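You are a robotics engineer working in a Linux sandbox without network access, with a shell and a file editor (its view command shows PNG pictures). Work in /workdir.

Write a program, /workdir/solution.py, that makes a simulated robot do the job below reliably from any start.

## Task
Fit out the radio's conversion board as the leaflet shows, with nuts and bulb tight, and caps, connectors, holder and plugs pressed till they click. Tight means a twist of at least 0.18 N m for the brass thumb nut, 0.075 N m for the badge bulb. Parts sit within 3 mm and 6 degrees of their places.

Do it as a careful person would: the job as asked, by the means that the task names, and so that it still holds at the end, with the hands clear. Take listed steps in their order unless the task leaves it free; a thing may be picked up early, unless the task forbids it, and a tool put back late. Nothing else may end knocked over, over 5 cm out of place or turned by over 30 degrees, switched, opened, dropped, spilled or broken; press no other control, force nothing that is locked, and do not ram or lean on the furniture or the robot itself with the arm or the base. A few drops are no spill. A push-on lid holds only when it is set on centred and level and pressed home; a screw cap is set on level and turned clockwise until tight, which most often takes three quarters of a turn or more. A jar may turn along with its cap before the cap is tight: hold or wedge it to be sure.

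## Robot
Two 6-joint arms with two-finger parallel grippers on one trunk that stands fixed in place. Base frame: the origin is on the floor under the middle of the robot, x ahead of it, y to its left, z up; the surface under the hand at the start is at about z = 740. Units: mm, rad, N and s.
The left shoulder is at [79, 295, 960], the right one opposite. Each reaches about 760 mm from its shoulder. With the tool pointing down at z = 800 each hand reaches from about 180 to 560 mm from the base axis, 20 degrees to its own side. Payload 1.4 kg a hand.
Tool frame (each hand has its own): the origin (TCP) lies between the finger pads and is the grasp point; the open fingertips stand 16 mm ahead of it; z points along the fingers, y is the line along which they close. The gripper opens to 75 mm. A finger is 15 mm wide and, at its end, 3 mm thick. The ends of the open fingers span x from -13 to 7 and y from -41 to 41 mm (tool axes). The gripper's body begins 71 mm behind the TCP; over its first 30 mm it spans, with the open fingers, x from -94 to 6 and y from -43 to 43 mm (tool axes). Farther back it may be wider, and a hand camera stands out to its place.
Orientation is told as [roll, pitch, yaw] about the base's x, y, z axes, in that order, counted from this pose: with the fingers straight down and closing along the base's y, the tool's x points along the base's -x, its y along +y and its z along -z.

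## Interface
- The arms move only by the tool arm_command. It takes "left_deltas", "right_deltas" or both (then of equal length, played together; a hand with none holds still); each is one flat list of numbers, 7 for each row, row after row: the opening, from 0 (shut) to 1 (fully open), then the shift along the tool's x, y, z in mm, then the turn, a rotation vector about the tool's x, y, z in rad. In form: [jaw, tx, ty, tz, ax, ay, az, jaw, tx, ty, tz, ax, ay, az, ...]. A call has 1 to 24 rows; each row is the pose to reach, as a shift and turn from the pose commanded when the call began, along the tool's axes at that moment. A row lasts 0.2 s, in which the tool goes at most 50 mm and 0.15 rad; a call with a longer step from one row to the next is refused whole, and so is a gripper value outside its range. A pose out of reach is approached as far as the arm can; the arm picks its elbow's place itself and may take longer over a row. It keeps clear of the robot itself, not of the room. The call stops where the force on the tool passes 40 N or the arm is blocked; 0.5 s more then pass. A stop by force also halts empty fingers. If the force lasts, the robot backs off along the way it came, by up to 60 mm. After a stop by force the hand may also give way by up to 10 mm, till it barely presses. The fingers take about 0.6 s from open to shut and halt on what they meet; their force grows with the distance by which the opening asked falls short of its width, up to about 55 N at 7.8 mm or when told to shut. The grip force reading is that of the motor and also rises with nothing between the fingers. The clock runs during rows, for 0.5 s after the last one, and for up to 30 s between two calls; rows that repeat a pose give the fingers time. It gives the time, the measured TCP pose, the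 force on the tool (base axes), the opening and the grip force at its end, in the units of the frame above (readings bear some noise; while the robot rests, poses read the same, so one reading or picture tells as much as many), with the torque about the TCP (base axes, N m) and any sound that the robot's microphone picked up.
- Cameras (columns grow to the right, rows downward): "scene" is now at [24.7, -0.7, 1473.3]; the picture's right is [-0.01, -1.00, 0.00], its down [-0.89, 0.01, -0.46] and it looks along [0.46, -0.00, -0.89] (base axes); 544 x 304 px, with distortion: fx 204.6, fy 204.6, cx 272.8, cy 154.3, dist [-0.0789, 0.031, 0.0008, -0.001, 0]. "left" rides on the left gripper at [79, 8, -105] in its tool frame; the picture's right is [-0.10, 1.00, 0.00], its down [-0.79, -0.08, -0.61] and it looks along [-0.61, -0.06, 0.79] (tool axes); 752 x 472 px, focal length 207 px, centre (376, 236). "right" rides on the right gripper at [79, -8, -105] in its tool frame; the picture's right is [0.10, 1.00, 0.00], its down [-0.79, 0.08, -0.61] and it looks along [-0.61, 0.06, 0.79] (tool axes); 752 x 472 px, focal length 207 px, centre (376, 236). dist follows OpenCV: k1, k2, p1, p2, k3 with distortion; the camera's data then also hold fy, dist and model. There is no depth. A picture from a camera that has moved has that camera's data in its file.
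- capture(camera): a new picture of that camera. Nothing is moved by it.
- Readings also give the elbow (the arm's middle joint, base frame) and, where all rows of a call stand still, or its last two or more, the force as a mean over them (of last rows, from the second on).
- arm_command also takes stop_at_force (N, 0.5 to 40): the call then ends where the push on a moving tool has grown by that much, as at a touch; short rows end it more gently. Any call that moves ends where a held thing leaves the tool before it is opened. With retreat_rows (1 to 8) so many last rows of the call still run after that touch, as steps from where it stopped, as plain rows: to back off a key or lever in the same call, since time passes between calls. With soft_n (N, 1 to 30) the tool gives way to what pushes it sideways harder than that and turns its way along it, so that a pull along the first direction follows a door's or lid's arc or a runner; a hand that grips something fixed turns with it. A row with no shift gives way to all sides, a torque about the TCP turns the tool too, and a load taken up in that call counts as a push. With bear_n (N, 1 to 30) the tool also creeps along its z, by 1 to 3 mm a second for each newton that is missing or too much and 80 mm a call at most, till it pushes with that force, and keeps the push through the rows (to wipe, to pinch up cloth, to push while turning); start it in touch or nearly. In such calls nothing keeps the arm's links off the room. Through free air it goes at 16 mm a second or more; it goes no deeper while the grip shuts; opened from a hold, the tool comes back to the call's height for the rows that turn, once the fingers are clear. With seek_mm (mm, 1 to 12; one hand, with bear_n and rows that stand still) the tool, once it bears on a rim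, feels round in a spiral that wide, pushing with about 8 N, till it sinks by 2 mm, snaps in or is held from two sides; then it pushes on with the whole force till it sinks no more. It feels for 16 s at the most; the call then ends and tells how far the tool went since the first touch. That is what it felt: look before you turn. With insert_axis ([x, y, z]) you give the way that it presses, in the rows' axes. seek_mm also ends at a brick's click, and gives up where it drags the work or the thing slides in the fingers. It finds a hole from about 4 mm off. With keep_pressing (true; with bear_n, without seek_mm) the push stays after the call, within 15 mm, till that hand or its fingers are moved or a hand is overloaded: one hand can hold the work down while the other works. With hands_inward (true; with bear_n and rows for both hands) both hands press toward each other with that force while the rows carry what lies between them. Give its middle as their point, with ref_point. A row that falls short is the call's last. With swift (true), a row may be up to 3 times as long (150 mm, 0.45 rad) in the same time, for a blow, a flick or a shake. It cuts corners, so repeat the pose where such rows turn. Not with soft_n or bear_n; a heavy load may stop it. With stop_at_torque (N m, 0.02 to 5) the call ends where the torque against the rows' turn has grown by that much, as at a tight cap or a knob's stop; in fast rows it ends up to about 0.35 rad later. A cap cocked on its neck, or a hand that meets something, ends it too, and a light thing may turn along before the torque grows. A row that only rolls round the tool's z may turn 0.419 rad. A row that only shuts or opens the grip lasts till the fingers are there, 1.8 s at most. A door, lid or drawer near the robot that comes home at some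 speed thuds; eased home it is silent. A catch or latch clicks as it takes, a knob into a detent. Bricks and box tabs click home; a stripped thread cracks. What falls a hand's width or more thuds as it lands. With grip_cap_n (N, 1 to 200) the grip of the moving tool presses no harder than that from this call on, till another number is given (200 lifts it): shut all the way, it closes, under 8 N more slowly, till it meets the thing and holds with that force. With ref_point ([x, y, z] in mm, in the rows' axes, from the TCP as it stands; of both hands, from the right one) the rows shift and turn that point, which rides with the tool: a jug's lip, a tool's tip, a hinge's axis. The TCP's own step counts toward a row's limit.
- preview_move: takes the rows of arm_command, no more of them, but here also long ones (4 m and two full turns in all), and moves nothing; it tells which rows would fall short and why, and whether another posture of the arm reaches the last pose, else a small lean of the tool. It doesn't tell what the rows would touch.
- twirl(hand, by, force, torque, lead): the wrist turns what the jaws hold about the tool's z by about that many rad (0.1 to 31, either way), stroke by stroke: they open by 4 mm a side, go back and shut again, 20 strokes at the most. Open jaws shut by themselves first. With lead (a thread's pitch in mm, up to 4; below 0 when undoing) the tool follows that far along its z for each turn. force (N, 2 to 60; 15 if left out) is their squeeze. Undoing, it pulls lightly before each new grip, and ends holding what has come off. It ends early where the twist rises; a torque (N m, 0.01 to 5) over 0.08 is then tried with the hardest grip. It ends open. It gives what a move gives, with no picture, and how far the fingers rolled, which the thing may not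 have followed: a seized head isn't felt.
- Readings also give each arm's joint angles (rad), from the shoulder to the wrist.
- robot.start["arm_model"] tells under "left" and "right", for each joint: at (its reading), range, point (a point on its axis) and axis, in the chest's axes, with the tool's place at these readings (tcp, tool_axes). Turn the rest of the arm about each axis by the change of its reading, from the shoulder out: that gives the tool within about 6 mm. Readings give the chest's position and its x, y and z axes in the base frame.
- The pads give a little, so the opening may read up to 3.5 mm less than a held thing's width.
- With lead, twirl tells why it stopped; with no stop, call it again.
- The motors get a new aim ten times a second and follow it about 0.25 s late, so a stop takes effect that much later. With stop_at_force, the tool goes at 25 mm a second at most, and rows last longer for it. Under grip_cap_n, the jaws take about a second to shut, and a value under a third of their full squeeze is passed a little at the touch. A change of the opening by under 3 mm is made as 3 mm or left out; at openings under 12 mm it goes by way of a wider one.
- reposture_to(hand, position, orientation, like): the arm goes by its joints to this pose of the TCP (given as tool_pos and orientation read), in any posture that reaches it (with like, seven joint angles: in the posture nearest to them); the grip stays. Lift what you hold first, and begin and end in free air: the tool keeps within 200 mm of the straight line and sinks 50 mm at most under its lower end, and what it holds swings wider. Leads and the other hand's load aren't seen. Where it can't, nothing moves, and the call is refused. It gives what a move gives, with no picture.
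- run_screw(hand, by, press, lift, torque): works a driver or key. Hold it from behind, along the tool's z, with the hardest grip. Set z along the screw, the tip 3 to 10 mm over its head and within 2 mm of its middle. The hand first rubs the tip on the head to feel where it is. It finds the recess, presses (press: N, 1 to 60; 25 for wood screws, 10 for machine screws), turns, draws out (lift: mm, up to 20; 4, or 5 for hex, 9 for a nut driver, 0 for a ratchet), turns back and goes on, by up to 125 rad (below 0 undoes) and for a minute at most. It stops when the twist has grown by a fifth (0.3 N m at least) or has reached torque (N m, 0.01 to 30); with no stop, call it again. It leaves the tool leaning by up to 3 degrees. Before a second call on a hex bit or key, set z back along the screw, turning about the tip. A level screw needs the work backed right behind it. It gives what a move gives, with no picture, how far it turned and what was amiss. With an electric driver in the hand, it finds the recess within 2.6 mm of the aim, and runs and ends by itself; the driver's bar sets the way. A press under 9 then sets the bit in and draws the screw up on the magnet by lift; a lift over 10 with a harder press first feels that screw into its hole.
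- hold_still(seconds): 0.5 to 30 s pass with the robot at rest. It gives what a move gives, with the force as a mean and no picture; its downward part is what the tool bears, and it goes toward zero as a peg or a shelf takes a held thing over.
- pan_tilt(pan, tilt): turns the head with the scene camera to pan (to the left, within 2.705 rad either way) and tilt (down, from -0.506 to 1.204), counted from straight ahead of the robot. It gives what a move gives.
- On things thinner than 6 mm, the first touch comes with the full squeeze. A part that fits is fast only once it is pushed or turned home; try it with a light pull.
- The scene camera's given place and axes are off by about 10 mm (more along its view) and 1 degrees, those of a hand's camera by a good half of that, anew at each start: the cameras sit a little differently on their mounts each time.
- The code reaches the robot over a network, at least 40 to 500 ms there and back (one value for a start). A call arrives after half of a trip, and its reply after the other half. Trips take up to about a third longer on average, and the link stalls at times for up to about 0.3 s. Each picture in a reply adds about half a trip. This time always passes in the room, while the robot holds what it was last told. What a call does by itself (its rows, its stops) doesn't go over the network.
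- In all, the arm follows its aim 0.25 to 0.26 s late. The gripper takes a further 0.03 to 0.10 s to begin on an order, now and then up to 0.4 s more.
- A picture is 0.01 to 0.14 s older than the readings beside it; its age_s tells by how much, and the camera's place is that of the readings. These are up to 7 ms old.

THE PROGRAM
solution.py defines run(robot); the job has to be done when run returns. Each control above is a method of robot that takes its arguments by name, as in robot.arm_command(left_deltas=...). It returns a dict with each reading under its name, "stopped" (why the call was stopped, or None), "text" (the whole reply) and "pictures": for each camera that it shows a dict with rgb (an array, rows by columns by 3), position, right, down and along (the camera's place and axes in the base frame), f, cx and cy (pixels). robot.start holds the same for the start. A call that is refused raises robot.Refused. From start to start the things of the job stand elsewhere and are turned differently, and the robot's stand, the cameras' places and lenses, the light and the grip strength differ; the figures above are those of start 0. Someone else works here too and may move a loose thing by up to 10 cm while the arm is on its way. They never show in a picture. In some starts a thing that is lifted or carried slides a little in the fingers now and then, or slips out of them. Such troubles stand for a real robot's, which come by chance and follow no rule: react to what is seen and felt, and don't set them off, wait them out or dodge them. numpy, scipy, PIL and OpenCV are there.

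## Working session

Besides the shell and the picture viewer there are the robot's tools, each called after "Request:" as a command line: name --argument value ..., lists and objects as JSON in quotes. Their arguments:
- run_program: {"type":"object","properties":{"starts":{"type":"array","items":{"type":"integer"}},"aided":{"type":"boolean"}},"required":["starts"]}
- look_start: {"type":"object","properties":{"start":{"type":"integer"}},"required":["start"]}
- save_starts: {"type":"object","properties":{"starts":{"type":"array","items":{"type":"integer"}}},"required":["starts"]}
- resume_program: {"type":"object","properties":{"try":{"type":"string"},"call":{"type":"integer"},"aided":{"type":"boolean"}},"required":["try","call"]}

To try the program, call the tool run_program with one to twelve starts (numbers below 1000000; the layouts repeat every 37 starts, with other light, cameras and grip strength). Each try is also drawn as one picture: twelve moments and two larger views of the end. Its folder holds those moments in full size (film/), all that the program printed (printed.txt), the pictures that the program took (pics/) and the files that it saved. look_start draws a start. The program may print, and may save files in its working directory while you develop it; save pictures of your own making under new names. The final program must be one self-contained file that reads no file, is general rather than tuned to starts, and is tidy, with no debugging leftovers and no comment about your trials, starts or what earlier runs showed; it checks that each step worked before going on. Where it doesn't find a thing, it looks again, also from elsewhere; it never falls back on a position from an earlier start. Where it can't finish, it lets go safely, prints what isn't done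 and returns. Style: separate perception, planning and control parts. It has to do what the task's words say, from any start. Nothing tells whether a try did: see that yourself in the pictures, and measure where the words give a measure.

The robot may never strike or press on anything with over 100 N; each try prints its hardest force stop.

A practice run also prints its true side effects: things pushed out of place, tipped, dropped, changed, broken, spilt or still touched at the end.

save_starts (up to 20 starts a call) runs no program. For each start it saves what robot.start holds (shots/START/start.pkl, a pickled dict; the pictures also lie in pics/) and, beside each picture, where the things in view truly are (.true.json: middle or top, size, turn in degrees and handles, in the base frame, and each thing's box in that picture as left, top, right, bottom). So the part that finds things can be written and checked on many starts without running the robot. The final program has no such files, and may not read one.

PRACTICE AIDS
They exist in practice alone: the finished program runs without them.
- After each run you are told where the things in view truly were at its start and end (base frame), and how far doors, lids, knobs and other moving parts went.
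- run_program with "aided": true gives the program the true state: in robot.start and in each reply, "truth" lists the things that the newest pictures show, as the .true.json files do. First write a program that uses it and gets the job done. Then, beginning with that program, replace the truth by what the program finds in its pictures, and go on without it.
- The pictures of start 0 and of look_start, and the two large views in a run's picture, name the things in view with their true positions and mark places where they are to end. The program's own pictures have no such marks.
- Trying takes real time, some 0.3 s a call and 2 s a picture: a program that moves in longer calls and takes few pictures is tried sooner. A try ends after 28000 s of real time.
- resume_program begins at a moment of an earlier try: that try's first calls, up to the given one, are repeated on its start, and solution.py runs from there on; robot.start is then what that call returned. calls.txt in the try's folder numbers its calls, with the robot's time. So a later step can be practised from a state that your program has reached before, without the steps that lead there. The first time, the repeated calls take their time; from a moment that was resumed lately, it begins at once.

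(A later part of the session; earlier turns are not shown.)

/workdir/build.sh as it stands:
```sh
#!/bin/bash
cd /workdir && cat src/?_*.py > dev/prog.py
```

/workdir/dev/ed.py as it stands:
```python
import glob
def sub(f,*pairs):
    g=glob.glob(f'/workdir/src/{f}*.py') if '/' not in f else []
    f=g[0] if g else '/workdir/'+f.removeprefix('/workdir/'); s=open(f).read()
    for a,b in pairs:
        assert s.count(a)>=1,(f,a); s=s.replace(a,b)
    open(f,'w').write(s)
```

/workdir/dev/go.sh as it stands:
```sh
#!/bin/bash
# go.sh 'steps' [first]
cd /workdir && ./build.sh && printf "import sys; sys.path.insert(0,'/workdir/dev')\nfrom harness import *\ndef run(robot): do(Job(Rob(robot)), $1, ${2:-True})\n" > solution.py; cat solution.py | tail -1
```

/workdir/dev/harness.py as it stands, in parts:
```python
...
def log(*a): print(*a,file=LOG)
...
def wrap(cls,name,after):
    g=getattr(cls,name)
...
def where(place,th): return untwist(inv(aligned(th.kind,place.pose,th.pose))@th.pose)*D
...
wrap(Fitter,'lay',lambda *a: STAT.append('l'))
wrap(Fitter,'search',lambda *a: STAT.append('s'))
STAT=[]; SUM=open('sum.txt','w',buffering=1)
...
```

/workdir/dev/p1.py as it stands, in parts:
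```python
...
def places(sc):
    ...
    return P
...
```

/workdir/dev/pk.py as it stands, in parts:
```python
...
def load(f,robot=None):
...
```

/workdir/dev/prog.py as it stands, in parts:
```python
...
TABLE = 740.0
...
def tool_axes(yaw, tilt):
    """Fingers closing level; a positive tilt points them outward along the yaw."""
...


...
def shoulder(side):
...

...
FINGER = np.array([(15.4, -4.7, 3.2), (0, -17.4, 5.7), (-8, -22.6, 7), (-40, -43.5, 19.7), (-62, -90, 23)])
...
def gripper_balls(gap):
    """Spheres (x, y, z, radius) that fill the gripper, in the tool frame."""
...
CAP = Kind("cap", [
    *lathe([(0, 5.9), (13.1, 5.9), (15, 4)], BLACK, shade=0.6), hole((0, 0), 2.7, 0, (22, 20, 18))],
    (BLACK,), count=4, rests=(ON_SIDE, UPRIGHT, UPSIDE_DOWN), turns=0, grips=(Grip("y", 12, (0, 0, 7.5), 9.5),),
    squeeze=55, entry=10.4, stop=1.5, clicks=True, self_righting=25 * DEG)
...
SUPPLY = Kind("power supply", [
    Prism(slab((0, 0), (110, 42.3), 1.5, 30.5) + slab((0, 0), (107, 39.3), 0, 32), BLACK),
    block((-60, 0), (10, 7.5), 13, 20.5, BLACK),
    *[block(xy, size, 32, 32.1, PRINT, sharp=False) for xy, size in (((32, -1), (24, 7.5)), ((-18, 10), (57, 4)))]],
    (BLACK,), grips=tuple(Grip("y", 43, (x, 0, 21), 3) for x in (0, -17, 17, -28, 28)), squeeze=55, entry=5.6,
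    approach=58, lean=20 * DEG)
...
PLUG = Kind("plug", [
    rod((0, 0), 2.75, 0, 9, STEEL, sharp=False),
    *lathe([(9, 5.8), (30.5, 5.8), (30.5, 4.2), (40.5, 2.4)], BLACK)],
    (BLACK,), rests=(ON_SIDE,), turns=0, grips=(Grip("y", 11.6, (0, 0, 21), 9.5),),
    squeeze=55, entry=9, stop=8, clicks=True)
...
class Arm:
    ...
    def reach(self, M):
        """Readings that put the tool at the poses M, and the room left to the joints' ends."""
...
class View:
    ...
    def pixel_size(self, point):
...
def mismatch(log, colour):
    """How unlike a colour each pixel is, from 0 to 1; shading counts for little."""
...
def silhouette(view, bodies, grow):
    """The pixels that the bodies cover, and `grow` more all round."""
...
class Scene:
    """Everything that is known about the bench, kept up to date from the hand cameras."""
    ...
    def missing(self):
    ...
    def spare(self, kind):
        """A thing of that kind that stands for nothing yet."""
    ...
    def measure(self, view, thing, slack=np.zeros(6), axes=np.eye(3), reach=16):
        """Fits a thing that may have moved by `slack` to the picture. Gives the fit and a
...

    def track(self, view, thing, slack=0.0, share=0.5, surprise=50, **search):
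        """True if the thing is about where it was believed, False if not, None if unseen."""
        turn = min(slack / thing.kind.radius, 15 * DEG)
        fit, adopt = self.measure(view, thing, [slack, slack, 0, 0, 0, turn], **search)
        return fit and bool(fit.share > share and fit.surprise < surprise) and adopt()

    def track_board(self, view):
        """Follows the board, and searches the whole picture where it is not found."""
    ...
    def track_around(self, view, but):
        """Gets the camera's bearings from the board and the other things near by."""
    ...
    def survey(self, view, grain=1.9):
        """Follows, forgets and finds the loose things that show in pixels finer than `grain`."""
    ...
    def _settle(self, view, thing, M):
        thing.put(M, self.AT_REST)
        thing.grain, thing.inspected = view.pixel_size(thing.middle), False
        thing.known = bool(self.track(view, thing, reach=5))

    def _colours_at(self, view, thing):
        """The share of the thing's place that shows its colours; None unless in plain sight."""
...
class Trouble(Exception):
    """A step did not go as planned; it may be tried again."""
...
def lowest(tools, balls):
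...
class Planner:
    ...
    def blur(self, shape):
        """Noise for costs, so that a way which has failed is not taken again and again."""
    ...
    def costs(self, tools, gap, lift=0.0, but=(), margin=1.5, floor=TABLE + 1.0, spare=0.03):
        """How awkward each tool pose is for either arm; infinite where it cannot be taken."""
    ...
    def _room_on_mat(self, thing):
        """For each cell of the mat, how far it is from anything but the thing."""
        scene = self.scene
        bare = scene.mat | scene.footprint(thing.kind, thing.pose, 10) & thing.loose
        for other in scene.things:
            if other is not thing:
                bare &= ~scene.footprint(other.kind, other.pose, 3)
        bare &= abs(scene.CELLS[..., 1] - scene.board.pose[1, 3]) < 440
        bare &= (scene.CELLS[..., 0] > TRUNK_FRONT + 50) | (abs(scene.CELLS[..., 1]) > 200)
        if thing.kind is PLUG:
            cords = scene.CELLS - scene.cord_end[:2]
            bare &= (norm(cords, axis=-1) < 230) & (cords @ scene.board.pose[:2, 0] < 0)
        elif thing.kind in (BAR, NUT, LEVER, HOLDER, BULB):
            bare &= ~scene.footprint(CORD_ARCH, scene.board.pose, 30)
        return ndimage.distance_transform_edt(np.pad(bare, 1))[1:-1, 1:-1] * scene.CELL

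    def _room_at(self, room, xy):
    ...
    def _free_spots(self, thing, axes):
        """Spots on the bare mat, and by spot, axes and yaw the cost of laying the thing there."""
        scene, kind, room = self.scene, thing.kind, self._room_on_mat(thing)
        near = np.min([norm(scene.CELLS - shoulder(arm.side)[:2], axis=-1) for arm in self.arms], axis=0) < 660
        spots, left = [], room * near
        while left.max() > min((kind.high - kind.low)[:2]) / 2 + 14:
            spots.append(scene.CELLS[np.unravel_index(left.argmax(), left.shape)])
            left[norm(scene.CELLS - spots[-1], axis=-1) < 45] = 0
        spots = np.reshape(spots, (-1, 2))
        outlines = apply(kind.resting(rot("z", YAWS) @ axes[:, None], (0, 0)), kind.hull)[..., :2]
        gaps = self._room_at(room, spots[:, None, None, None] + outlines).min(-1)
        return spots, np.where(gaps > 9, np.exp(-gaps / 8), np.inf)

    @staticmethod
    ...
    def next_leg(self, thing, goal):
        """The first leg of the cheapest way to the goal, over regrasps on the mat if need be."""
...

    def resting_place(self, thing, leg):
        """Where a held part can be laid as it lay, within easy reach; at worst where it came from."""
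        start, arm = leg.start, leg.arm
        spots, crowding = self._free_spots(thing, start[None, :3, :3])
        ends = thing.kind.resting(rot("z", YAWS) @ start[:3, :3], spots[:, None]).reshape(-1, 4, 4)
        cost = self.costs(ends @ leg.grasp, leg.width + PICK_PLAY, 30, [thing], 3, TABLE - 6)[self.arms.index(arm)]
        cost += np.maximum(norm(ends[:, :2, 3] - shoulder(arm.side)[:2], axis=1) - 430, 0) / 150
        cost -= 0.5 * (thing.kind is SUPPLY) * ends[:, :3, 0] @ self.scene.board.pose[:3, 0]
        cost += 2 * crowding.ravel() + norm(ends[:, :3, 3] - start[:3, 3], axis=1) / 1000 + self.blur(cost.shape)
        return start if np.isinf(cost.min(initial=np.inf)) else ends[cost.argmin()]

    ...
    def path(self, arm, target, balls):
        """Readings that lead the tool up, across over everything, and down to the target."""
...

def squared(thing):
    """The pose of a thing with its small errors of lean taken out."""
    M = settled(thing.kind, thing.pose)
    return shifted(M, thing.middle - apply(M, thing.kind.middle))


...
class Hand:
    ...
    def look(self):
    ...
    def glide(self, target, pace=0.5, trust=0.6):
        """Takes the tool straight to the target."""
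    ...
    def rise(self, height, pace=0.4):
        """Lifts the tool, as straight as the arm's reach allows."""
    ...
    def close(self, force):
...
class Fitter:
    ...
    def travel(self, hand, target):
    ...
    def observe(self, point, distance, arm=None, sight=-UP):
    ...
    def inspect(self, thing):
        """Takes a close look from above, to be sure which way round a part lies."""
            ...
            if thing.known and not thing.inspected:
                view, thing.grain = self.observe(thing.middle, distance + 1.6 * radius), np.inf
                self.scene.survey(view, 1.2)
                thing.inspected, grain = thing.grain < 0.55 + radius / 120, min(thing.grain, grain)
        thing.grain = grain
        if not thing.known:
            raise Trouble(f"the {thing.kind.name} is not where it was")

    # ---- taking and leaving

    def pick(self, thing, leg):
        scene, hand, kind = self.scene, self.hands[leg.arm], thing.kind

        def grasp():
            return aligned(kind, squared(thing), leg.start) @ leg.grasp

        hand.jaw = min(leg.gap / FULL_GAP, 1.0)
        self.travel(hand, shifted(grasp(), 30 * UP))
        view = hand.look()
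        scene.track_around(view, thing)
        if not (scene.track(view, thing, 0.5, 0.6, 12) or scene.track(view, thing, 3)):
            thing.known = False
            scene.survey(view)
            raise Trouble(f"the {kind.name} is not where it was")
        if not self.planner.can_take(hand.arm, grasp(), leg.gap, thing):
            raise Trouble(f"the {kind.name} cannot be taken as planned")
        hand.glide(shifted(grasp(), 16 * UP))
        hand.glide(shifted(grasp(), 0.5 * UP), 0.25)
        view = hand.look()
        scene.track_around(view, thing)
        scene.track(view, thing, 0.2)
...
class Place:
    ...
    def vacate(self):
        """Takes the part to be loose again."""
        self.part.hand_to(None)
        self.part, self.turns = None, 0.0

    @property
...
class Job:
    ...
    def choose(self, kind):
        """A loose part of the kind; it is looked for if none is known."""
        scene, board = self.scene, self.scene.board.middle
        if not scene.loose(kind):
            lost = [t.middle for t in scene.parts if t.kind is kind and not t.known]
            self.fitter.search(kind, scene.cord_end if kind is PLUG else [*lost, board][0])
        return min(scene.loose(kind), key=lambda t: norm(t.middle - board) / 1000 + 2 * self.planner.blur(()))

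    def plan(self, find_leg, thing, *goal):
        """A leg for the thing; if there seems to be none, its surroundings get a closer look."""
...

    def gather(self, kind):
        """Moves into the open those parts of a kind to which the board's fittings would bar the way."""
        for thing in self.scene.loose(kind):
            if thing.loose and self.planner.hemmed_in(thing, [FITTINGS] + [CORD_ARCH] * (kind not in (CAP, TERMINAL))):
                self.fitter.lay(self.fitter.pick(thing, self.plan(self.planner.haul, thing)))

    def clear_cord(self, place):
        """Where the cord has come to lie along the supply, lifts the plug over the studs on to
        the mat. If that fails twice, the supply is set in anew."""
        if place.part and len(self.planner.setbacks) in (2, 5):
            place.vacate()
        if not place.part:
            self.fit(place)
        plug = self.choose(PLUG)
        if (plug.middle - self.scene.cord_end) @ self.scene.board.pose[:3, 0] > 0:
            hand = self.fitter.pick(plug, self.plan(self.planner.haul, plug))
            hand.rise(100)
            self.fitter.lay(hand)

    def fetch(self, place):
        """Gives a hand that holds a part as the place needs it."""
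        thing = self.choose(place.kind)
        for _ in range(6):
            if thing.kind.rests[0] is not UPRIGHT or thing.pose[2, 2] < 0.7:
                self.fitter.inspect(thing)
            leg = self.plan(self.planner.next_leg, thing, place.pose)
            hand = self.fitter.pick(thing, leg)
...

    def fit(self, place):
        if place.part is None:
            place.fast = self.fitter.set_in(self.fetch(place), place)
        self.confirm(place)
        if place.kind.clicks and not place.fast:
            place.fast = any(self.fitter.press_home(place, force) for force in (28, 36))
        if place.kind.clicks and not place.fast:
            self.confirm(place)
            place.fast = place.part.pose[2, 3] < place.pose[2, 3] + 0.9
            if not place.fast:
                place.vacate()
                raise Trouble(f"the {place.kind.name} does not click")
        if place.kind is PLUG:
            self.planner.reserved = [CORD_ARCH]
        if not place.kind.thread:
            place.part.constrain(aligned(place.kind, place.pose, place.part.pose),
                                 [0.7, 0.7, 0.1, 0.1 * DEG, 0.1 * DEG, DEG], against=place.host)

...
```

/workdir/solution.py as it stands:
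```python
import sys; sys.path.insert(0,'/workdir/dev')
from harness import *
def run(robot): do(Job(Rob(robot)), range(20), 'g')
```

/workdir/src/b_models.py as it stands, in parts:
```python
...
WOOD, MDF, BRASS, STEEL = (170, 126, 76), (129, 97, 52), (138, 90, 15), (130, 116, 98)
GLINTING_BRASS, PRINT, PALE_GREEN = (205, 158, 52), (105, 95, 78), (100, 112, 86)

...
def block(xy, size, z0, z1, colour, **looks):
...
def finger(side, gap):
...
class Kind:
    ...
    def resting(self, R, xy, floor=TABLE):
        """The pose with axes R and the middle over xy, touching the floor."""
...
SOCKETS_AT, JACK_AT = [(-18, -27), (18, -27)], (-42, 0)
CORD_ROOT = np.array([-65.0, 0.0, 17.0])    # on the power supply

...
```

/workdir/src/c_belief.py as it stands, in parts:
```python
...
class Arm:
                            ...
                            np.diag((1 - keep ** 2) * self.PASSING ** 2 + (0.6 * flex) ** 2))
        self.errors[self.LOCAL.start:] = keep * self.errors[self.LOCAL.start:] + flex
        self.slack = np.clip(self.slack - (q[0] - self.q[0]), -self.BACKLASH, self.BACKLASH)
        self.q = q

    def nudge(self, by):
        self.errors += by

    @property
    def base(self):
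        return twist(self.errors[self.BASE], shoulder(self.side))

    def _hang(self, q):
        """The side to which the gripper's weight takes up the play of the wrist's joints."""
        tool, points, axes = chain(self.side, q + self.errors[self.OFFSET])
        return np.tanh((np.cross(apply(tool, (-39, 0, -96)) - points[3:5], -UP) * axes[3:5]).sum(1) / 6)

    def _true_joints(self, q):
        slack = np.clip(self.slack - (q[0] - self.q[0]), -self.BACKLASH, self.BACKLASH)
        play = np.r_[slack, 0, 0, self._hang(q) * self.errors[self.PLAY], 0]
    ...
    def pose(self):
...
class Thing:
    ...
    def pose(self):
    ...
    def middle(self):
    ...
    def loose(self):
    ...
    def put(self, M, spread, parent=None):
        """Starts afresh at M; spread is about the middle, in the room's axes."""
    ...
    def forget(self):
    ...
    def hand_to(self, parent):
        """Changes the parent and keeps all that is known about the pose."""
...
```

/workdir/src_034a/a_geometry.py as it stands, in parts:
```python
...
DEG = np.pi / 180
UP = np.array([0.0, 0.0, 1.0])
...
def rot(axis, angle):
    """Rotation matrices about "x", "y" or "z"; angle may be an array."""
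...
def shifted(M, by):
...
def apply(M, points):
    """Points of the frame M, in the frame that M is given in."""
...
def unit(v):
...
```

View /workdir/v/a.png

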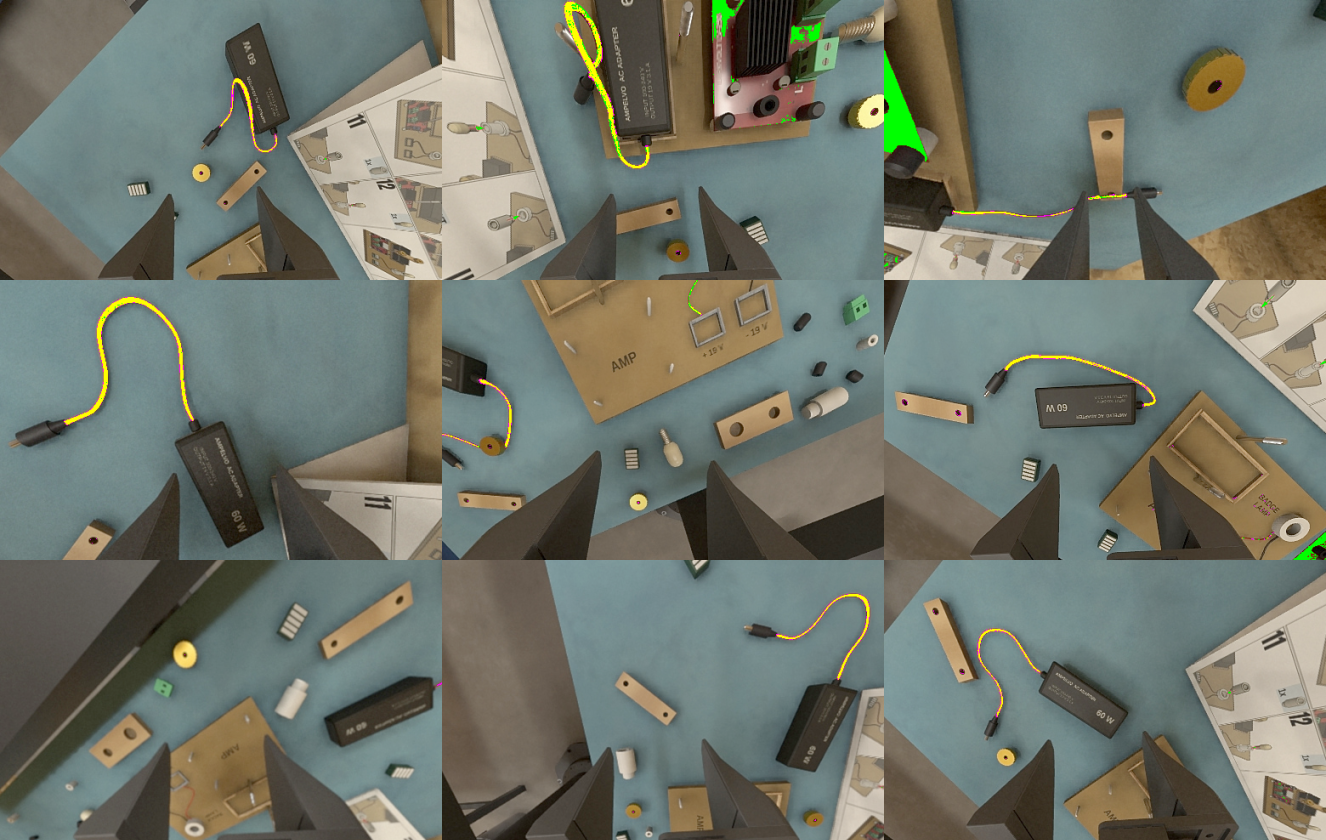

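```bash
cd /workdir && rm -rf src_035 && cp -r src src_035 && cd dev && python - <<'E'
import ed
ed.sub('b_mo',("GLINTING_BRASS, PRINT, PALE_GREEN = (205, 158, 52), (105, 95, 78), (100, 112, 86)","GLINTING_BRASS, PRINT, PALE_GREEN, CORD = (205, 158, 52), (105, 95, 78), (100, 112, 86), (128, 40, 29)"))
ed.sub('e_sc',('''    @property
    def cord_end(self):
        """Where the cord leaves the power supply once that is in its tray."""
        return apply(self.board.pose, CORD_ROOT + (*TRAY_AT, BOARD_TOP))
''','''    def last_seen(self, kind):
        """The pose in which the only thing of its kind was last seen; at worst the board's."""
        return max([self.board] + [t for t in self.parts if t.kind is kind],
                   key=lambda t: (t.kind is kind, t.known)).pose

    @property
    def cord_root(self):
        """Where the cord leaves the power supply, and the direction in which it does."""
        supply = self.last_seen(SUPPLY)
        return apply(supply, CORD_ROOT), -supply[:3, 0]
'''),
('''    def track(self, view, thing, slack=0.0, share=0.5, surprise=50, **search):
        """True if the thing is about where it was believed, False if not, None if unseen."""
        turn = min(slack / thing.kind.radius, 15 * DEG)
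        fit, adopt = self.measure(view, thing, [slack, slack, 0, 0, 0, turn], **search)
        return fit and bool(fit.share > share and fit.surprise < surprise) and adopt()
''','''    def track(self, view, thing, slack=0.0, share=0.5, surprise=50, level=True, **search):
        """True if the thing is about where it was believed, False if not, None if unseen."""
        slacks = np.repeat([slack, min(slack / thing.kind.radius, 15 * DEG)], 3)
        fit, adopt = self.measure(view, thing, slacks * ((1, 1, 0, 0, 0, 1) if level else 1), **search)
        return fit and bool(fit.share > share and fit.surprise < surprise) and adopt()

    def track_propped(self, view, thing):
        """Follows a part that may rest on something, tilted."""
        return self.track(view, thing, 2 + thing.kind.radius / 20, 0.62, level=False)
'''),
('''        thing.known = bool(self.track(view, thing, reach=5))
''','''        thing.known = bool(self.track(view, thing, reach=5) or self.track_propped(view, thing))

    def shows_at(self, view, thing):
        """Whether both edges and colours tell that the thing is where it is supposed to be."""
        return (self._colours_at(view, thing) or 0) > 0.6 and self.track(view, thing, share=0.55)

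    def cord_by(self, view, thing):
        """Whether the cord lies on a part, or where the fingers would catch it with the part."""
        kind = thing.kind
        size = (90, 66) if kind is SUPPLY else (kind.high - kind.low)[:2] + 24
        zone = silhouette(view, [([block((0, 0), size, 0, kind.high[2], CORD)], thing.pose)], 0)
        zone &= ~silhouette(view, [t.body for t in self.things if t.kind in (AMP, LEAFLET)], 4)
        return (mismatch(view.log[zone], CORD) < 0.4).sum() * view.pixel_size(thing.middle) ** 2 > 25
'''))
ed.sub('f_pl',('''            cords = scene.CELLS - scene.cord_end[:2]
            bare &= (norm(cords, axis=-1) < 230) & (cords @ scene.board.pose[:2, 0] < 0)
''','''            root, outward = scene.cord_root
            cords = scene.CELLS - root[:2]
            bare &= (norm(cords, axis=-1) < CORD_LENGTH) & (cords @ outward[:2] > 0)
'''),
('''        outlines = apply(kind.resting(rot("z", YAWS) @ axes[:, None], (0, 0)), kind.hull)[..., :2]
        gaps = self._room_at(room, spots[:, None, None, None] + outlines).min(-1)
        return spots, np.where(gaps > 9, np.exp(-gaps / 8), np.inf)
''','''        poses = kind.resting(rot("z", YAWS) @ axes[:, None], (0, 0))
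        gaps = self._room_at(room, spots[:, None, None, None] + apply(poses, kind.hull)[..., :2]).min(-1)
        return spots, np.where(gaps > 9, np.exp(-gaps / 8), np.inf) + self._cord_cost(kind, spots, poses)

    def _cord_cost(self, kind, spots, poses):
        """By spot and pose: the supply should not come down on its plug, which trails behind
        it, and the plug should hold the cord stretched out, clear of the bar and the nuts."""
        scene = self.scene
        if kind is SUPPLY:
            trail = scene.last_seen(PLUG)[:2, 3] - spots[:, None, None] - apply(poses, CORD_ROOT)[..., :2]
            return 1.5 * np.maximum((unit(trail) * poses[..., :2, 0]).sum(-1) + 0.1, 0)
        if kind is not PLUG:
            return 0.0
        root = scene.cord_root[0][:2]
        cords = root + np.linspace(0, 1, 15)[:, None, None] * (spots - root)
        cost = np.maximum(170 - norm(spots - root, axis=1), 0) / 200 * bool(scene.loose(NUT))
        for part in scene.loose(BAR) + scene.loose(NUT):
            cost += np.exp(-np.maximum(norm(cords - part.middle[:2], axis=-1).min(0) - part.kind.radius, 0) / 25)
        return cost[:, None, None] + 0.15 * (1 + (unit(spots - root)[:, None, None] * poses[..., :2, 2]).sum(-1))

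    def has_room_for(self, thing):
        return np.isfinite(self._free_spots(thing, thing.pose[None, :3, :3])[1]).any()
'''))
ed.sub('b_mo',("CORD_ROOT = np.array([-65.0, 0.0, 17.0])    # on the power supply","CORD_ROOT, CORD_LENGTH = np.array([-65.0, 0.0, 17.0]), 230.0    # from the power supply to the plug"))
ed.sub('h_sk',('''        if not (scene.track(view, thing, 0.5, 0.6, 12) or scene.track(view, thing, 3)):
''','''        if not (scene.track(view, thing, 0.5, 0.6, 12) or scene.track(view, thing, 3)
                or scene.track_propped(view, thing)):
'''),
('''    # ---- taking and leaving
''','''    def cord_by(self, thing):
        """Looks from above whether the cord is in the way of taking a part."""
        view = self.observe(thing.middle, 140 + thing.kind.radius)
        self.scene.survey(view)
        if not thing.known:
            raise Trouble(f"the {thing.kind.name} is not where it was")
        return self.scene.cord_by(view, thing)

    # ---- taking and leaving
'''))
ed.sub('i_jo',("scene.cord_end if kind is PLUG","scene.cord_root[0] if kind is PLUG"),
('''    def gather(self, kind):''','''    def move(self, thing):
        """Lays a part in the open; the plug is lifted so that its cord clears the studs."""
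        hand = self.fitter.pick(thing, self.plan(self.planner.haul, thing))
        if thing.kind is PLUG and norm(thing.middle - self.scene.cord_root[0]) < CORD_LENGTH - 60:
            hand.rise(100)
        self.fitter.lay(hand)

    def gather(self, kind):'''),
("                self.fitter.lay(self.fitter.pick(thing, self.plan(self.planner.haul, thing)))\n","                self.move(thing)\n"),
('''        the mat. If that fails twice, the supply is set in anew."""
        if place.part and len(self.planner.setbacks) in (2, 5):
            place.vacate()
        if not place.part:
            self.fit(place)
        plug = self.choose(PLUG)
        if (plug.middle - self.scene.cord_end) @ self.scene.board.pose[:3, 0] > 0:
            hand = self.fitter.pick(plug, self.plan(self.planner.haul, plug))
            hand.rise(100)
            self.fitter.lay(hand)

    def fetch(self, place):
        """Gives a hand that holds a part as the place needs it."""
        thing = self.choose(place.kind)
        for _ in range(6):
            if thing.kind.rests[0] is not UPRIGHT or thing.pose[2, 2] < 0.7:
                self.fitter.inspect(thing)
            leg''','''        the mat. If that fails twice, the supply is taken out and set in anew."""
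        if place.part and len(self.planner.setbacks) in (2, 5):
            self.move(place.vacate())
        if not place.part:
            self.fit(place)
        for _ in range(3):
            tangled, plug = self.fitter.cord_by(place.part), self.choose(PLUG)
            root, outward = self.scene.cord_root
            if not tangled and (plug.middle - root) @ outward > 0:
                return
            self.move(plug)
        raise Trouble("the cord stays in the way")

    def untangle(self, thing):
        """Gets the cord away from a part that is to be taken, by moving the plug or else the part."""
        for _ in range(3):
            if not self.fitter.cord_by(thing):
                return
            plug = None if len(self.planner.setbacks) % 3 == 2 else self.choose(PLUG)
            self.move(plug if plug and self.planner.has_room_for(plug) else thing)

    def fetch(self, place):
        """Gives a hand that holds a part as the place needs it."""
        thing = self.choose(place.kind)
        for _ in range(6):
            if thing.kind.rests[0] is not UPRIGHT or thing.pose[2, 2] < 0.7:
                self.fitter.inspect(thing)
            if thing.kind in (SUPPLY, BAR, NUT) and len(self.planner.setbacks) < 5:
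                self.untangle(thing)
            leg'''),
('''        """Takes the part to be loose again."""
        self.part.hand_to(None)
        self.part, self.turns = None, 0.0
''','''        """Takes the part to be loose again, and gives it."""
        part, self.part, self.turns = self.part, None, 0.0
        part.hand_to(None)
        return part
'''),
('''        place.vacate()
        thing.forget()
''','''        place.vacate().forget()
'''),
('''    def fit(self, place):
        if place.part is None:
''','''    def reclaim(self, place):
        """Sees whether a part that has been lost stands in its place."""
        view, thing = self.fitter.observe(place.pose[:3, 3], 110 + 1.5 * place.kind.radius), self.scene.spare(place.kind)
        self.scene.track_board(view)
        last = thing.pose
        thing.put(shifted(place.pose, place.kind.stop / 2 * UP), [1, 1, 1 + place.kind.stop / 2, DEG, DEG, DEG], place.host)
        if self.scene.shows_at(view, thing):
            place.part = thing
        else:
            thing.put(last, Scene.AT_REST)
            thing.forget()

    def fit(self, place):
        if place.part is None and self.planner.setbacks and place.kind in self.scene.missing():
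            self.reclaim(place)
        if place.part is None:
'''))
E
sed -n '173,211p' ../src/c_belief.py; grep -n -A3 "^def unit" ../src/a_geometry.py; ./lg.sh 035_start11 29 41 140 | grep -v "fit board\|fit spacer"; ./lg.sh 035_start11 389 406 140 | grep -v "fit board\|fit spacer"
```

```text
        return self.belief.spread((adjoint(pose(p=-point)) @ (self.jacobian() - against.jacobian()))[:3])

    def _own_noise(self, spread, axes):
        A = adjoint(pose(self.pose[:3, :3].T @ axes, self.kind.middle))
        return A @ np.diag(np.square(spread)) @ A.T

    def put(self, M, spread, parent=None):
        """Starts afresh at M; spread is about the middle, in the room's axes."""
        self.parent, self.known = parent, True
        self.local = inv(parent.pose) @ M if parent else M
        self.belief.replace(self.slot, 0 * self.belief.selector(self.slot),
                            self._own_noise(spread, np.eye(3)))

    def forget(self):
        self.hand_to(None)
        self.known = False

    def loosen(self, spread, axes=np.eye(3)):
        self.belief.cov[self.slot, self.slot] += self._own_noise(spread, axes)

    def hand_to(self, parent):
        """Changes the parent and keeps all that is known about the pose."""
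        M, A = self.pose, self.jacobian() - (parent.jacobian() if parent else 0)
        self.belief.replace(self.slot, adjoint(inv(M)) @ A, 0)
        self.parent, self.local = parent, inv(parent.pose) @ M if parent else M

    def constrain(self, M, spread, axes=np.eye(3), against=None):
        """Takes it as measured that the thing is at M, which rides on `against`."""
        frame = pose(axes, self.middle)
        A = adjoint(inv(frame)) @ (self.jacobian() - (against.jacobian() if against else 0))
        H = np.diag(1 / np.square(spread))
        self.belief.update(A, H, H @ untwist(inv(frame) @ M @ inv(self.pose) @ frame), 0)


def camera_pose(picture):
    u, _, v = np.linalg.svd(np.array([picture["right"], picture["down"], picture["along"]]).T)
    return pose(u @ v, picture["position"])


83:def unit(v):
84-    return v / (norm(v, axis=-1, keepdims=True) + 1e-12)
85-
86-
CHECKPOINT 29
STEP complete
STEP gather clamp bar
STEP gather lever connector
STEP gather bulb
STEP gather lamp holder
STEP gather thumb nut
STEP gather terminal block
STEP gather cap
 LEG cap [754. -106. 746.] right yaw -25 tilt 48 askew 26.0 lean 0.51 axis [-0.51 -0.68 -0.53]
30 65s r travel<pick<gather 15 [736.1 -105.3 790.1] F [-12. -3. 2.2]  gap 26.5 0.0
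 fit cap 68 0.97 2 [-1.5 0.9 1.5 0.1 -0.1 -0.8]
32 67s r glide<pick<gather 3 [740.7 -107.1 773. ] F [-10.6 -3. 1.9]  gap 26.5 0.1
33 68s r glide<pick<gather 3 [741.4 -106.9 759.4] F [-3. -1.5 4.9]  gap 26.5 0.0
 fit cap 69 0.15 0 [1.1 -0.4 -0.2 -0. 0.2 0.3]
35 70s r settle<pick<gather 4 [742.8 -107.7 758.6] F [-6.6 -2.1 7.7]  gap 26.5 0.1
36 72s r settle<pick<gather 4 [743.1 -107.2 759. ] F [-7.7 -2.4 5.8]  gap 26.5 0.1
37 73s r settle<pick<gather 4 [742.8 -107.5 758.6] F [-2.9 -1.7 6.3]  gap 26.5 0.1
38 74s r settle<pick<gather 4 [742.8 -108.2 759. ] F [-0.1 0.5 3.8]  gap 26.3 0.0
39 76s r close<pick<gather 2 [738.6 -109.7 752.7] F [-5.18 -1.59 3.24]  gap 0.0 38.4
40 77s r glide<rise<pick 3 [731.7 -111. 762.8] F [2.4 1.5 -1.5]  gap 0.0 38.3
 TROUBLE the cap is not held right
41 78s r open<recover<do 1 [732.3 -111.3 763.7] F [7.07 2.15 -2.76]  gap 20.0 0.1
 fit cap 60 0.76 2 [1.3 -0.8 -0.9 0.2 -0.8 -0. ]
 RESTS [-0.05 -1.37 -0.19 -0.24 -0.15 -0. ] TRUE-err [-0.5 0.7 0.1] tilt 0 (0)
CHECKPOINT 389
STEP fit 8 cap
390 608s l park<travel<observe 22 [258.8 469.1 997.5] F [-1.2 -1.1 -2.1]  gap 74.9 0.1
391 612s r travel<observe<inspect 17 [680.4 -110.4 829.2] F [-9.7 -2.5 1.7]  gap 74.6 0.1
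393 614s r travel<observe<inspect 4 [715.7 -108.5 815.4] F [-8.3 -1.9 1.3]  gap 74.6 0.1
 LEG cap [754. -99. 746.] right yaw -117 tilt -26 askew 26.0 lean 0.63 axis [-0.63 0.45 -0.64]
395 620s r travel<pick<fetch 21 [741.6 -95.3 785. ] F [-9. -2.6 2.2]  gap 25.7 0.0
 fit cap 34 0.87 1 [1.7 -0. 0.9 0. 0. -0.1]
397 622s r glide<pick<fetch 2 [744. -93.2 773.1] F [-1.8 -0.9 1.6]  gap 25.7 0.1
398 623s r glide<pick<fetch 3 [744.4 -91.9 761.4] F [2.1 -0.4 1.2]  gap 25.7 0.1
 fit cap 53 0.86 2 [1.4 -0.6 0.1 -0.1 0.8 1.1]
400 625s r settle<pick<fetch 4 [748.2 -94.6 760.4] F [-8.3 -0.8 4.9]  gap 25.7 0.0
401 626s r settle<pick<fetch 4 [747.1 -92.8 760.7] F [-6.1 -1.2 3.6]  gap 25.7 0.0
402 628s r settle<pick<fetch 4 [747.1 -93.5 759.5] F [-8.7 -3.3 8.8]  gap 25.7 0.0
403 629s r settle<pick<fetch 4 [747. -93.9 760.4] F [2. -0.1 4.2]  gap 25.5 0.1
404 630s r close<pick<fetch 2 [745.8 -93.8 758.5] F [-4.48 -0.93 5.33]  gap 9.1 54.5
405 632s r glide<rise<pick 3 [739.1 -94.9 764.7] F [-2.4 -0.4 0. ]  gap 0.0 41.9 stopped in row 3 (right hand): the held thing left the tool
 TROUBLE move stopped: stopped in row 3 (right hand): the held thing left the tool; the commanded pose is now the measured one
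406 633s r open<recover<do 1 [739.2 -95.1 764.7] F [-0.96 -0.32 0.34]  gap 20.0 0.0
```

```bash
cd /workdir/dev && sed -n '1,130p' ../src/c_belief.py | grep -n -A22 "def reach" | cut -c1-140; grep -n -A8 "^def tool_axes\|^def shoulder" ../src/*.py | cut -c1-150; cat > c7.py <<'E'
from prog import *
import pk
class R: start=None; n=0
job=pk.load('/workdir/runs/035_start11/ck29.pkl',R()); sc=job.scene; pl=job.planner
arm=sc.arms['right']; sh=shoulder(arm.side)[:2]; u=unit(np.array([754,-106])-sh); az=np.arctan2(u[1],u[0])
print([(t.kind.name,round(min(norm(t.middle[:2]-shoulder(s)[:2]) for s in(1,-1)))) for t in sc.parts if t.loose and min(norm(t.middle[:2]-shoulder(s)[:2]) for s in(1,-1))>640])
for gap in (0,15,30,50,75):
  for tilt in (45,50,55,60,65,70,75):
    best=0,None
    for roll in (-110,-100,-90,-80,-70,-60,-45,0,45,60,70,80,90,100,110):
        Rr=tool_axes(az,tilt*DEG)@rot('z',roll*DEG); side=-np.sign(Rr[2,1]) or 1; tip=np.array([.5,side*(gap/2+3),15.4])
        r=np.arange(680,790,2.); T=pose(Rr,np.c_[sh+np.outer(r,u),np.full(len(r),TABLE+8)]-Rr@tip)
        ok=(arm.reach(T)[1]>0.0)&(lowest(T,gripper_balls(gap))>TABLE+3)
        if ok.any() and r[ok].max()>best[0]: best=r[ok].max(),roll
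    print(best if best[0] else '-',end=' ')
  print('gap',gap)
E
python c7.py
```

```text
104:    def reach(self, M):
105-        """Readings that put the tool at the poses M, and the room left to the joints' ends."""
106-        q, bend = solve_joints(self.side, inv(self.base) @ M)
107-        q = q - self.errors[self.OFFSET]
108-        room = np.minimum(q - JOINT_LOW, JOINT_HIGH - q).min(-1)
109-        return q, np.minimum(room, (bend - self.errors[2] - 0.25) / 3)
110-
111-    def within_reach(self, M):
112-        """M, or the pose next to it on the same level that the arm can take."""
113-        inward = unit((shoulder(self.side) - M[:3, 3]) * (1, 1, 0))
114-        poses = shifted(M, np.outer((0, 10, 20, 35, 50, 70, -15, -30, -60), inward))
115-        return poses[np.minimum(self.reach(poses)[1], 0.01).argmax()]
116-
117-    def joints_for(self, M):
118-        q = self.reach(M)[0]
119-        return q - (self._true_joints(q) - q - self.errors[self.OFFSET])
120-
121-    def jacobian(self, camera=False):
122-        """The world twist of the tool, or of its camera, for each error of the belief."""
123-        _, points, axes = chain(self.side, self._true_joints(self.q))
124-        joints = adjoint(self.base) @ np.c_[np.cross(points, axes), axes].T
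125-        mount = adjoint(self.pose @ self.mount) * camera
126-        own = np.c_[joints, adjoint(pose(p=shoulder(self.side))), mount,
../src/a_geometry.py:78:def tool_axes(yaw, tilt):
../src/a_geometry.py-79-    """Fingers closing level; a positive tilt points them outward along the yaw."""
../src/a_geometry.py-80-    return rot("z", yaw) @ rot("y", -np.asarray(tilt, float)) @ FINGERS_DOWN
../src/a_geometry.py-81-
../src/a_geometry.py-82-
../src/a_geometry.py-83-def unit(v):
../src/a_geometry.py-84-    return v / (norm(v, axis=-1, keepdims=True) + 1e-12)
../src/a_geometry.py-85-
../src/a_geometry.py-86-
--
../src/a_geometry.py:94:def shoulder(side):
../src/a_geometry.py-95-    return np.array([60.0, 300.0 * side, 960.0])
../src/a_geometry.py-96-
../src/a_geometry.py-97-
../src/a_geometry.py-98-def chain(side, q):
../src/a_geometry.py-99-    """Tool pose, and a point on and the direction of each joint's axis."""
../src/a_geometry.py-100-    R1 = rot("z", -side * q[0])
../src/a_geometry.py-101-    R2 = R1 @ rot("y", q[1])
../src/a_geometry.py-102-    R3 = R2 @ rot("y", q[2] - np.pi / 2)
[('spacer', 677), ('cap', 721)]
(np.float64(718.0), -110) (np.float64(728.0), -100) (np.float64(738.0), -100) (np.float64(744.0), -90) (np.float64(750.0), -80) - - gap 0
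(np.float64(714.0), -110) (np.float64(728.0), -110) (np.float64(734.0), -100) (np.float64(744.0), -100) (np.float64(750.0), -90) (np.float64(754.0), -80) - gap 15
(np.float64(710.0), -110) (np.float64(724.0), -110) (np.float64(734.0), -110) (np.float64(742.0), -100) (np.float64(748.0), -90) (np.float64(754.0), -90) (np.float64(756.0), -80) gap 30
(np.float64(702.0), -110) (np.float64(718.0), -110) (np.float64(730.0), -110) (np.float64(740.0), -110) (np.float64(746.0), -100) (np.float64(752.0), -100) (np.float64(756.0), -90) gap 50
(np.float64(694.0), -110) (np.float64(710.0), -110) (np.float64(724.0), -110) (np.float64(736.0), -110) (np.float64(742.0), -100) (np.float64(750.0), -100) (np.float64(756.0), -90) gap 75
```

```bash
cd /workdir/dev && grep -n -i -A28 "def rake" cut*.txt ../src_03*/*.py | head -80 | cut -c1-170; cat y5.py | head -30; cat ed.py
```

```text
cut.txt:1:    def rake(self, thing):
cut.txt-2-        """Draws a part nearer with the back of a finger."""
cut.txt-3-        (arm, first, last), believed = self.planner.rake(thing), thing.middle
cut.txt-4-        hand = self.hands[arm]
cut.txt-5-        self.travel(hand, shifted(first, 45 * UP))
cut.txt-6-        hand.close(20)
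cut.txt-7-        for height in (22, 10):
cut.txt-8-            view = hand.look()
cut.txt-9-            self.scene.track_around(view, thing)
cut.txt-10-            self.scene.track(view, thing, 1)
cut.txt-11-            hand.glide(shifted(first, thing.middle - believed + height * UP), 0.3)
cut.txt-12-        first, last = (shifted(M, thing.middle - believed) for M in (first, last))
cut.txt-13-        hand.settle(first, tolerance=1.5)
cut.txt-14-        hand.glide(last, 0.12, 0)
cut.txt-15-        hand.rise(40)
cut.txt-16-        thing.forget()
cut.txt-17-        self.search(thing.kind, last[:3, 3])
cut.txt-18-
--
cut__planning.py.txt:1:    def rake(self, thing):
cut__planning.py.txt-2-        """An arm, and where its shut fingers begin and end a stroke that draws a far part nearer."""
cut__planning.py.txt-3-        R = tool_axes(np.arange(-60, 61, 5)[:, None] * DEG, np.arange(30, 66, 2.5) * DEG).reshape(-1, 3, 3)
cut__planning.py.txt-4-        R = (R @ rot("z", np.array([[-90], [90]]) * DEG)).reshape(-1, 3, 3)
cut__planning.py.txt-5-        outward, balls = unit(R[:, :, 2] * (1, 1, 0)), gripper_balls(0)
cut__planning.py.txt-6-        firsts = pose(R, thing.middle + R[:, :, 0])
cut__planning.py.txt-7-        firsts = shifted(firsts, np.outer(TABLE + 1.5 - lowest(firsts, balls[:2 * len(FINGER_BALLS)]), UP))
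cut__planning.py.txt-8-        for _ in range(int(2 * thing.kind.radius)):
cut__planning.py.txt-9-            firsts = shifted(firsts, outward * (room_round(thing.kind, inv(thing.pose) @ firsts, balls) < 2.5)[:, None])
cut__planning.py.txt-10-        lasts = shifted(firsts, -36 * outward)
cut__planning.py.txt-11-        cost = sum(self.costs(tools, 0, 20, [thing], 2, TABLE, -0.01) for tools in (firsts, lasts))
cut__planning.py.txt-12-        cost += [outward @ unit(shoulder(arm.side) - thing.middle) for arm in self.arms] + 2 * R[:, 2, 2]
cut__planning.py.txt-13-        a, k = np.unravel_index((cost + self.blur(cost.shape)).argmin(), cost.shape)
cut__planning.py.txt-14-        if np.isinf(cost[a, k]):
cut__planning.py.txt-15-            raise Trouble(f"the {thing.kind.name} is out of reach")
cut__planning.py.txt-16-        return self.arms[a], firsts[k], lasts[k]
cut__planning.py.txt-17-
cut__planning.py.txt-18-def is_far(thing):
cut__planning.py.txt-19-    return min(norm((thing.middle - shoulder(side))[:2]) for side in (1, -1)) > 680
cut__planning.py.txt-20-
cut__planning.py.txt-21-
from y3 import *
for n,xy in ((11,(747,-108)),(15,(704,-3)),(11,(753,-105)),(15,(707,-3))):
    job=load(n); sc,pl=job.scene,job.planner
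    t=max(sc.loose(CAP),key=lambda t:min(norm((t.middle-shoulder(s))[:2]) for s in(1,-1)))
    t.local=shifted(t.local,np.r_[xy,0]-t.middle*(1,1,0)); t0=time.time()
    try: l=pl.haul(t); T=l.start@l.grasp; print(n,f'{l.arm.name} {desc(T)} gap {l.gap:.0f} lean {np.arcsin(T[2,1])/DEG:.0f} room {l.arm.reach(T)[1]:.2f} pt {apply(inv(T),apply(l.start,t.kind.grips[0].point)).round(1)}',lowest(T,gripper_balls(12))-740,lowest(T,PALM_BALLS)-740,time.time()-t0)
    except Trouble as e: print(e)
import glob
def sub(f,*pairs):
    g=glob.glob(f'/workdir/src/{f}*.py') if '/' not in f else []
    f=g[0] if g else '/workdir/'+f.removeprefix('/workdir/'); s=open(f).read()
    for a,b in pairs:
        assert s.count(a)>=1,(f,a); s=s.replace(a,b)
    open(f,'w').write(s)
```

```bash
cd /workdir/dev && python - <<'E'
import ed
ed.sub('f_pl',('''    def resting_place(self, thing, leg):''','''    def drag(self, thing):
        """An arm, and the poses between which the back of a shut finger draws a far part nearer."""
        R = tool_axes(np.arange(-60, 61, 5)[:, None] * DEG, np.arange(50, 66, 2.5) * DEG).reshape(-1, 3, 3)
        R = (R @ rot("z", np.array([[-90], [90]]) * DEG)).reshape(-1, 3, 3)
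        outward, beyond = unit(R[:, :, 2] * (1, 1, 0)), np.linspace(2, thing.kind.radius + 5, 6)[:, None]
        top = 2 * thing.middle[2] - TABLE
        tips = thing.middle + (top - 4.5 - thing.middle[2]) * UP + beyond[..., None] * outward
        firsts = pose(R, tips - R @ (0.5, 0, FINGER[0, 0]))
        ends = [M.reshape(-1, 4, 4) for M in (firsts, shifted(firsts, -45 * outward))]
        cost = np.maximum(*[self.costs(tools, 0, 25, [thing], 2, TABLE + 2, -0.01) for tools in ends])
        cost += (-2 * R[:, 2, 2] - 3 * beyond / beyond[-1]).ravel() + self.blur(cost.shape)
        a, k = np.unravel_index(cost.argmin(), cost.shape)
        if np.isinf(cost[a, k]):
            raise Trouble(f"the {thing.kind.name} is out of reach")
        return self.arms[a], ends[0][k], ends[1][k]

    def resting_place(self, thing, leg):'''),
('''def squared(thing):''','''def is_far(thing):
    """Whether a part lies beyond where fingers can close on it safely."""
    return min(norm((thing.middle - shoulder(side))[:2]) for side in (1, -1)) > 686


def squared(thing):'''))
ed.sub('h_sk',('''    def pick(self, thing, leg):''','''    def drag(self, thing):
        """Draws a far part nearer under the back of a finger."""
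        (arm, first, last), believed = self.planner.drag(thing), thing.middle
        hand = self.hands[arm]
        self.travel(hand, shifted(first, 45 * UP))
        hand.close(20)
        for height in (24, 12):
            view = hand.look()
            self.scene.track_around(view, thing)
            self.scene.track(view, thing, 1)
            hand.glide(shifted(first, thing.middle - believed + height * UP), 0.3)
        for tool in (first, last):
            hand.glide(shifted(tool, thing.middle - believed), 0.12, 0)
        hand.rise(40)
        thing.forget()
        self.scene.survey(self.observe(apply(last, (0, 0, FINGER[0, 0])), 120))

    def pick(self, thing, leg):'''))
ed.sub('i_jo',('''    def move(self, thing):
        """Lays a part in the open; the plug is lifted so that its cord clears the studs."""
''','''    def bring_near(self, thing):
        for _ in range(3):
            if is_far(thing):
                self.fitter.drag(thing)
            if not thing.known:
                raise Trouble(f"the {thing.kind.name} has rolled away")

    def move(self, thing):
        """Lays a part in the open; the plug is lifted so that its cord clears the studs."""
        self.bring_near(thing)
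'''),
('''        for _ in range(6):
            if thing.kind.rests''','''        for _ in range(6):
            self.bring_near(thing)
            if thing.kind.rests'''))
ed.sub('dev/harness.py',("wrap(Fitter,'search',","wrap(Fitter,'drag',lambda r,f,t: (STAT.append('D'),log('   DRAGGED',t.known,t.middle.round())))\nwrap(Fitter,'cord_by',lambda r,f,t: (r and STAT.append('CORD'),log('   CORD',r)))\nwrap(Planner,'drag',lambda r,p,t: log('  LEG drag',t.middle.round(),r[0].name,(apply(r[1],(0,0,15))-t.middle).round(),'tilt',(np.arccos(-r[1][2,2])/DEG).round(),'room',r[0].reach(r[1])[1]))\nwrap(Fitter,'search',"))
E
cd .. && ./build.sh && cd dev && cat > c8.py <<'E'
from harness import *
class R: start=None; n=0
for ckp in('035_start11/ck29','035_start11/ck526'):
  job=pk.load(f'/workdir/runs/{ckp}.pkl',R()); sc=job.scene; pl=job.planner
  for t in sc.loose(CAP):
    if is_far(t):
        a,f,l=pl.drag(t); print(t.middle.round(),a.name,(apply(f,(0,0,15.4))-t.middle).round(),(np.arccos(-f[2,2])/DEG).round(),a.reach(f),lowest(f,gripper_balls(0))-TABLE,len(pl.path(a,shifted(f,45*UP),gripper_balls(75))))
  print([t.middle.round() for t in sc.loose(PLUG)],pl.has_room_for(sc.loose(PLUG)[0]))
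  l=pl.next_leg(sc.loose(SUPPLY)[0],job.places[11].pose); print(l.width,l.end)
E
python c8.py; ls ../runs/035_start11/ck* ../runs/035_start5/ck* | xargs -n1 basename | tr '\n' ' '; cat pk.py
```

```text
[ 754. -106.  746.] right [11. 10.  1.] 55.0 (array([ 0.25,  1.49,  0.67,  0.08,  1.2 , -1.89]), np.float64(0.06056140915818085)) 5.064029086684059 118
[array([543., 474., 746.])] True
None None
[ 770. -102.  746.] right [15. -0.  1.] 63.0 (array([ 0.27,  1.6 ,  0.55, -0.08,  1.8 ,  1.64]), np.float64(0.018943067994808844)) 2.427500431459066 61
[array([550., 470., 746.])] True
None None
ck108.pkl ck1108.pkl ck1133.pkl ck1171.pkl ck1224.pkl ck1252.pkl ck1307.pkl ck151.pkl ck176.pkl ck213.pkl ck256.pkl ck29.pkl ck302.pkl ck389.pkl ck4.pkl ck42.pkl ck437.pkl ck483.pkl ck526.pkl ck636.pkl ck642.pkl ck65.pkl ck665.pkl ck689.pkl ck761.pkl ck785.pkl ck875.pkl ck914.pkl ck928.pkl ck1018.pkl ck1061.pkl ck1104.pkl ck112.pkl ck1146.pkl ck132.pkl ck158.pkl ck208.pkl ck254.pkl ck301.pkl ck31.pkl ck344.pkl ck392.pkl ck4.pkl ck454.pkl ck47.pkl ck535.pkl ck681.pkl ck70.pkl ck92.pkl ck968.pkl ck994.pkl import pickle,prog
KN={v.name:v for v in vars(prog).values() if isinstance(v,prog.Kind)}
class P(pickle.Pickler):
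    def persistent_id(s,o): return o.name if isinstance(o,prog.Kind) else '#robot' if getattr(type(o),'IS_ROBOT',0) else None
def save(o,f):
    with open(f,'wb') as h: P(h).dump(o)
def load(f,robot=None):
    class U(pickle.Unpickler):
        def persistent_load(s,n): return robot if n=='#robot' else KN[n]
    return U(open(f,'rb')).load()
```

```bash
cd /workdir && dev/go.sh '[11,12]' "'g'"
```

```text
def run(robot): do(Job(Rob(robot)), [11,12], 'g')
```

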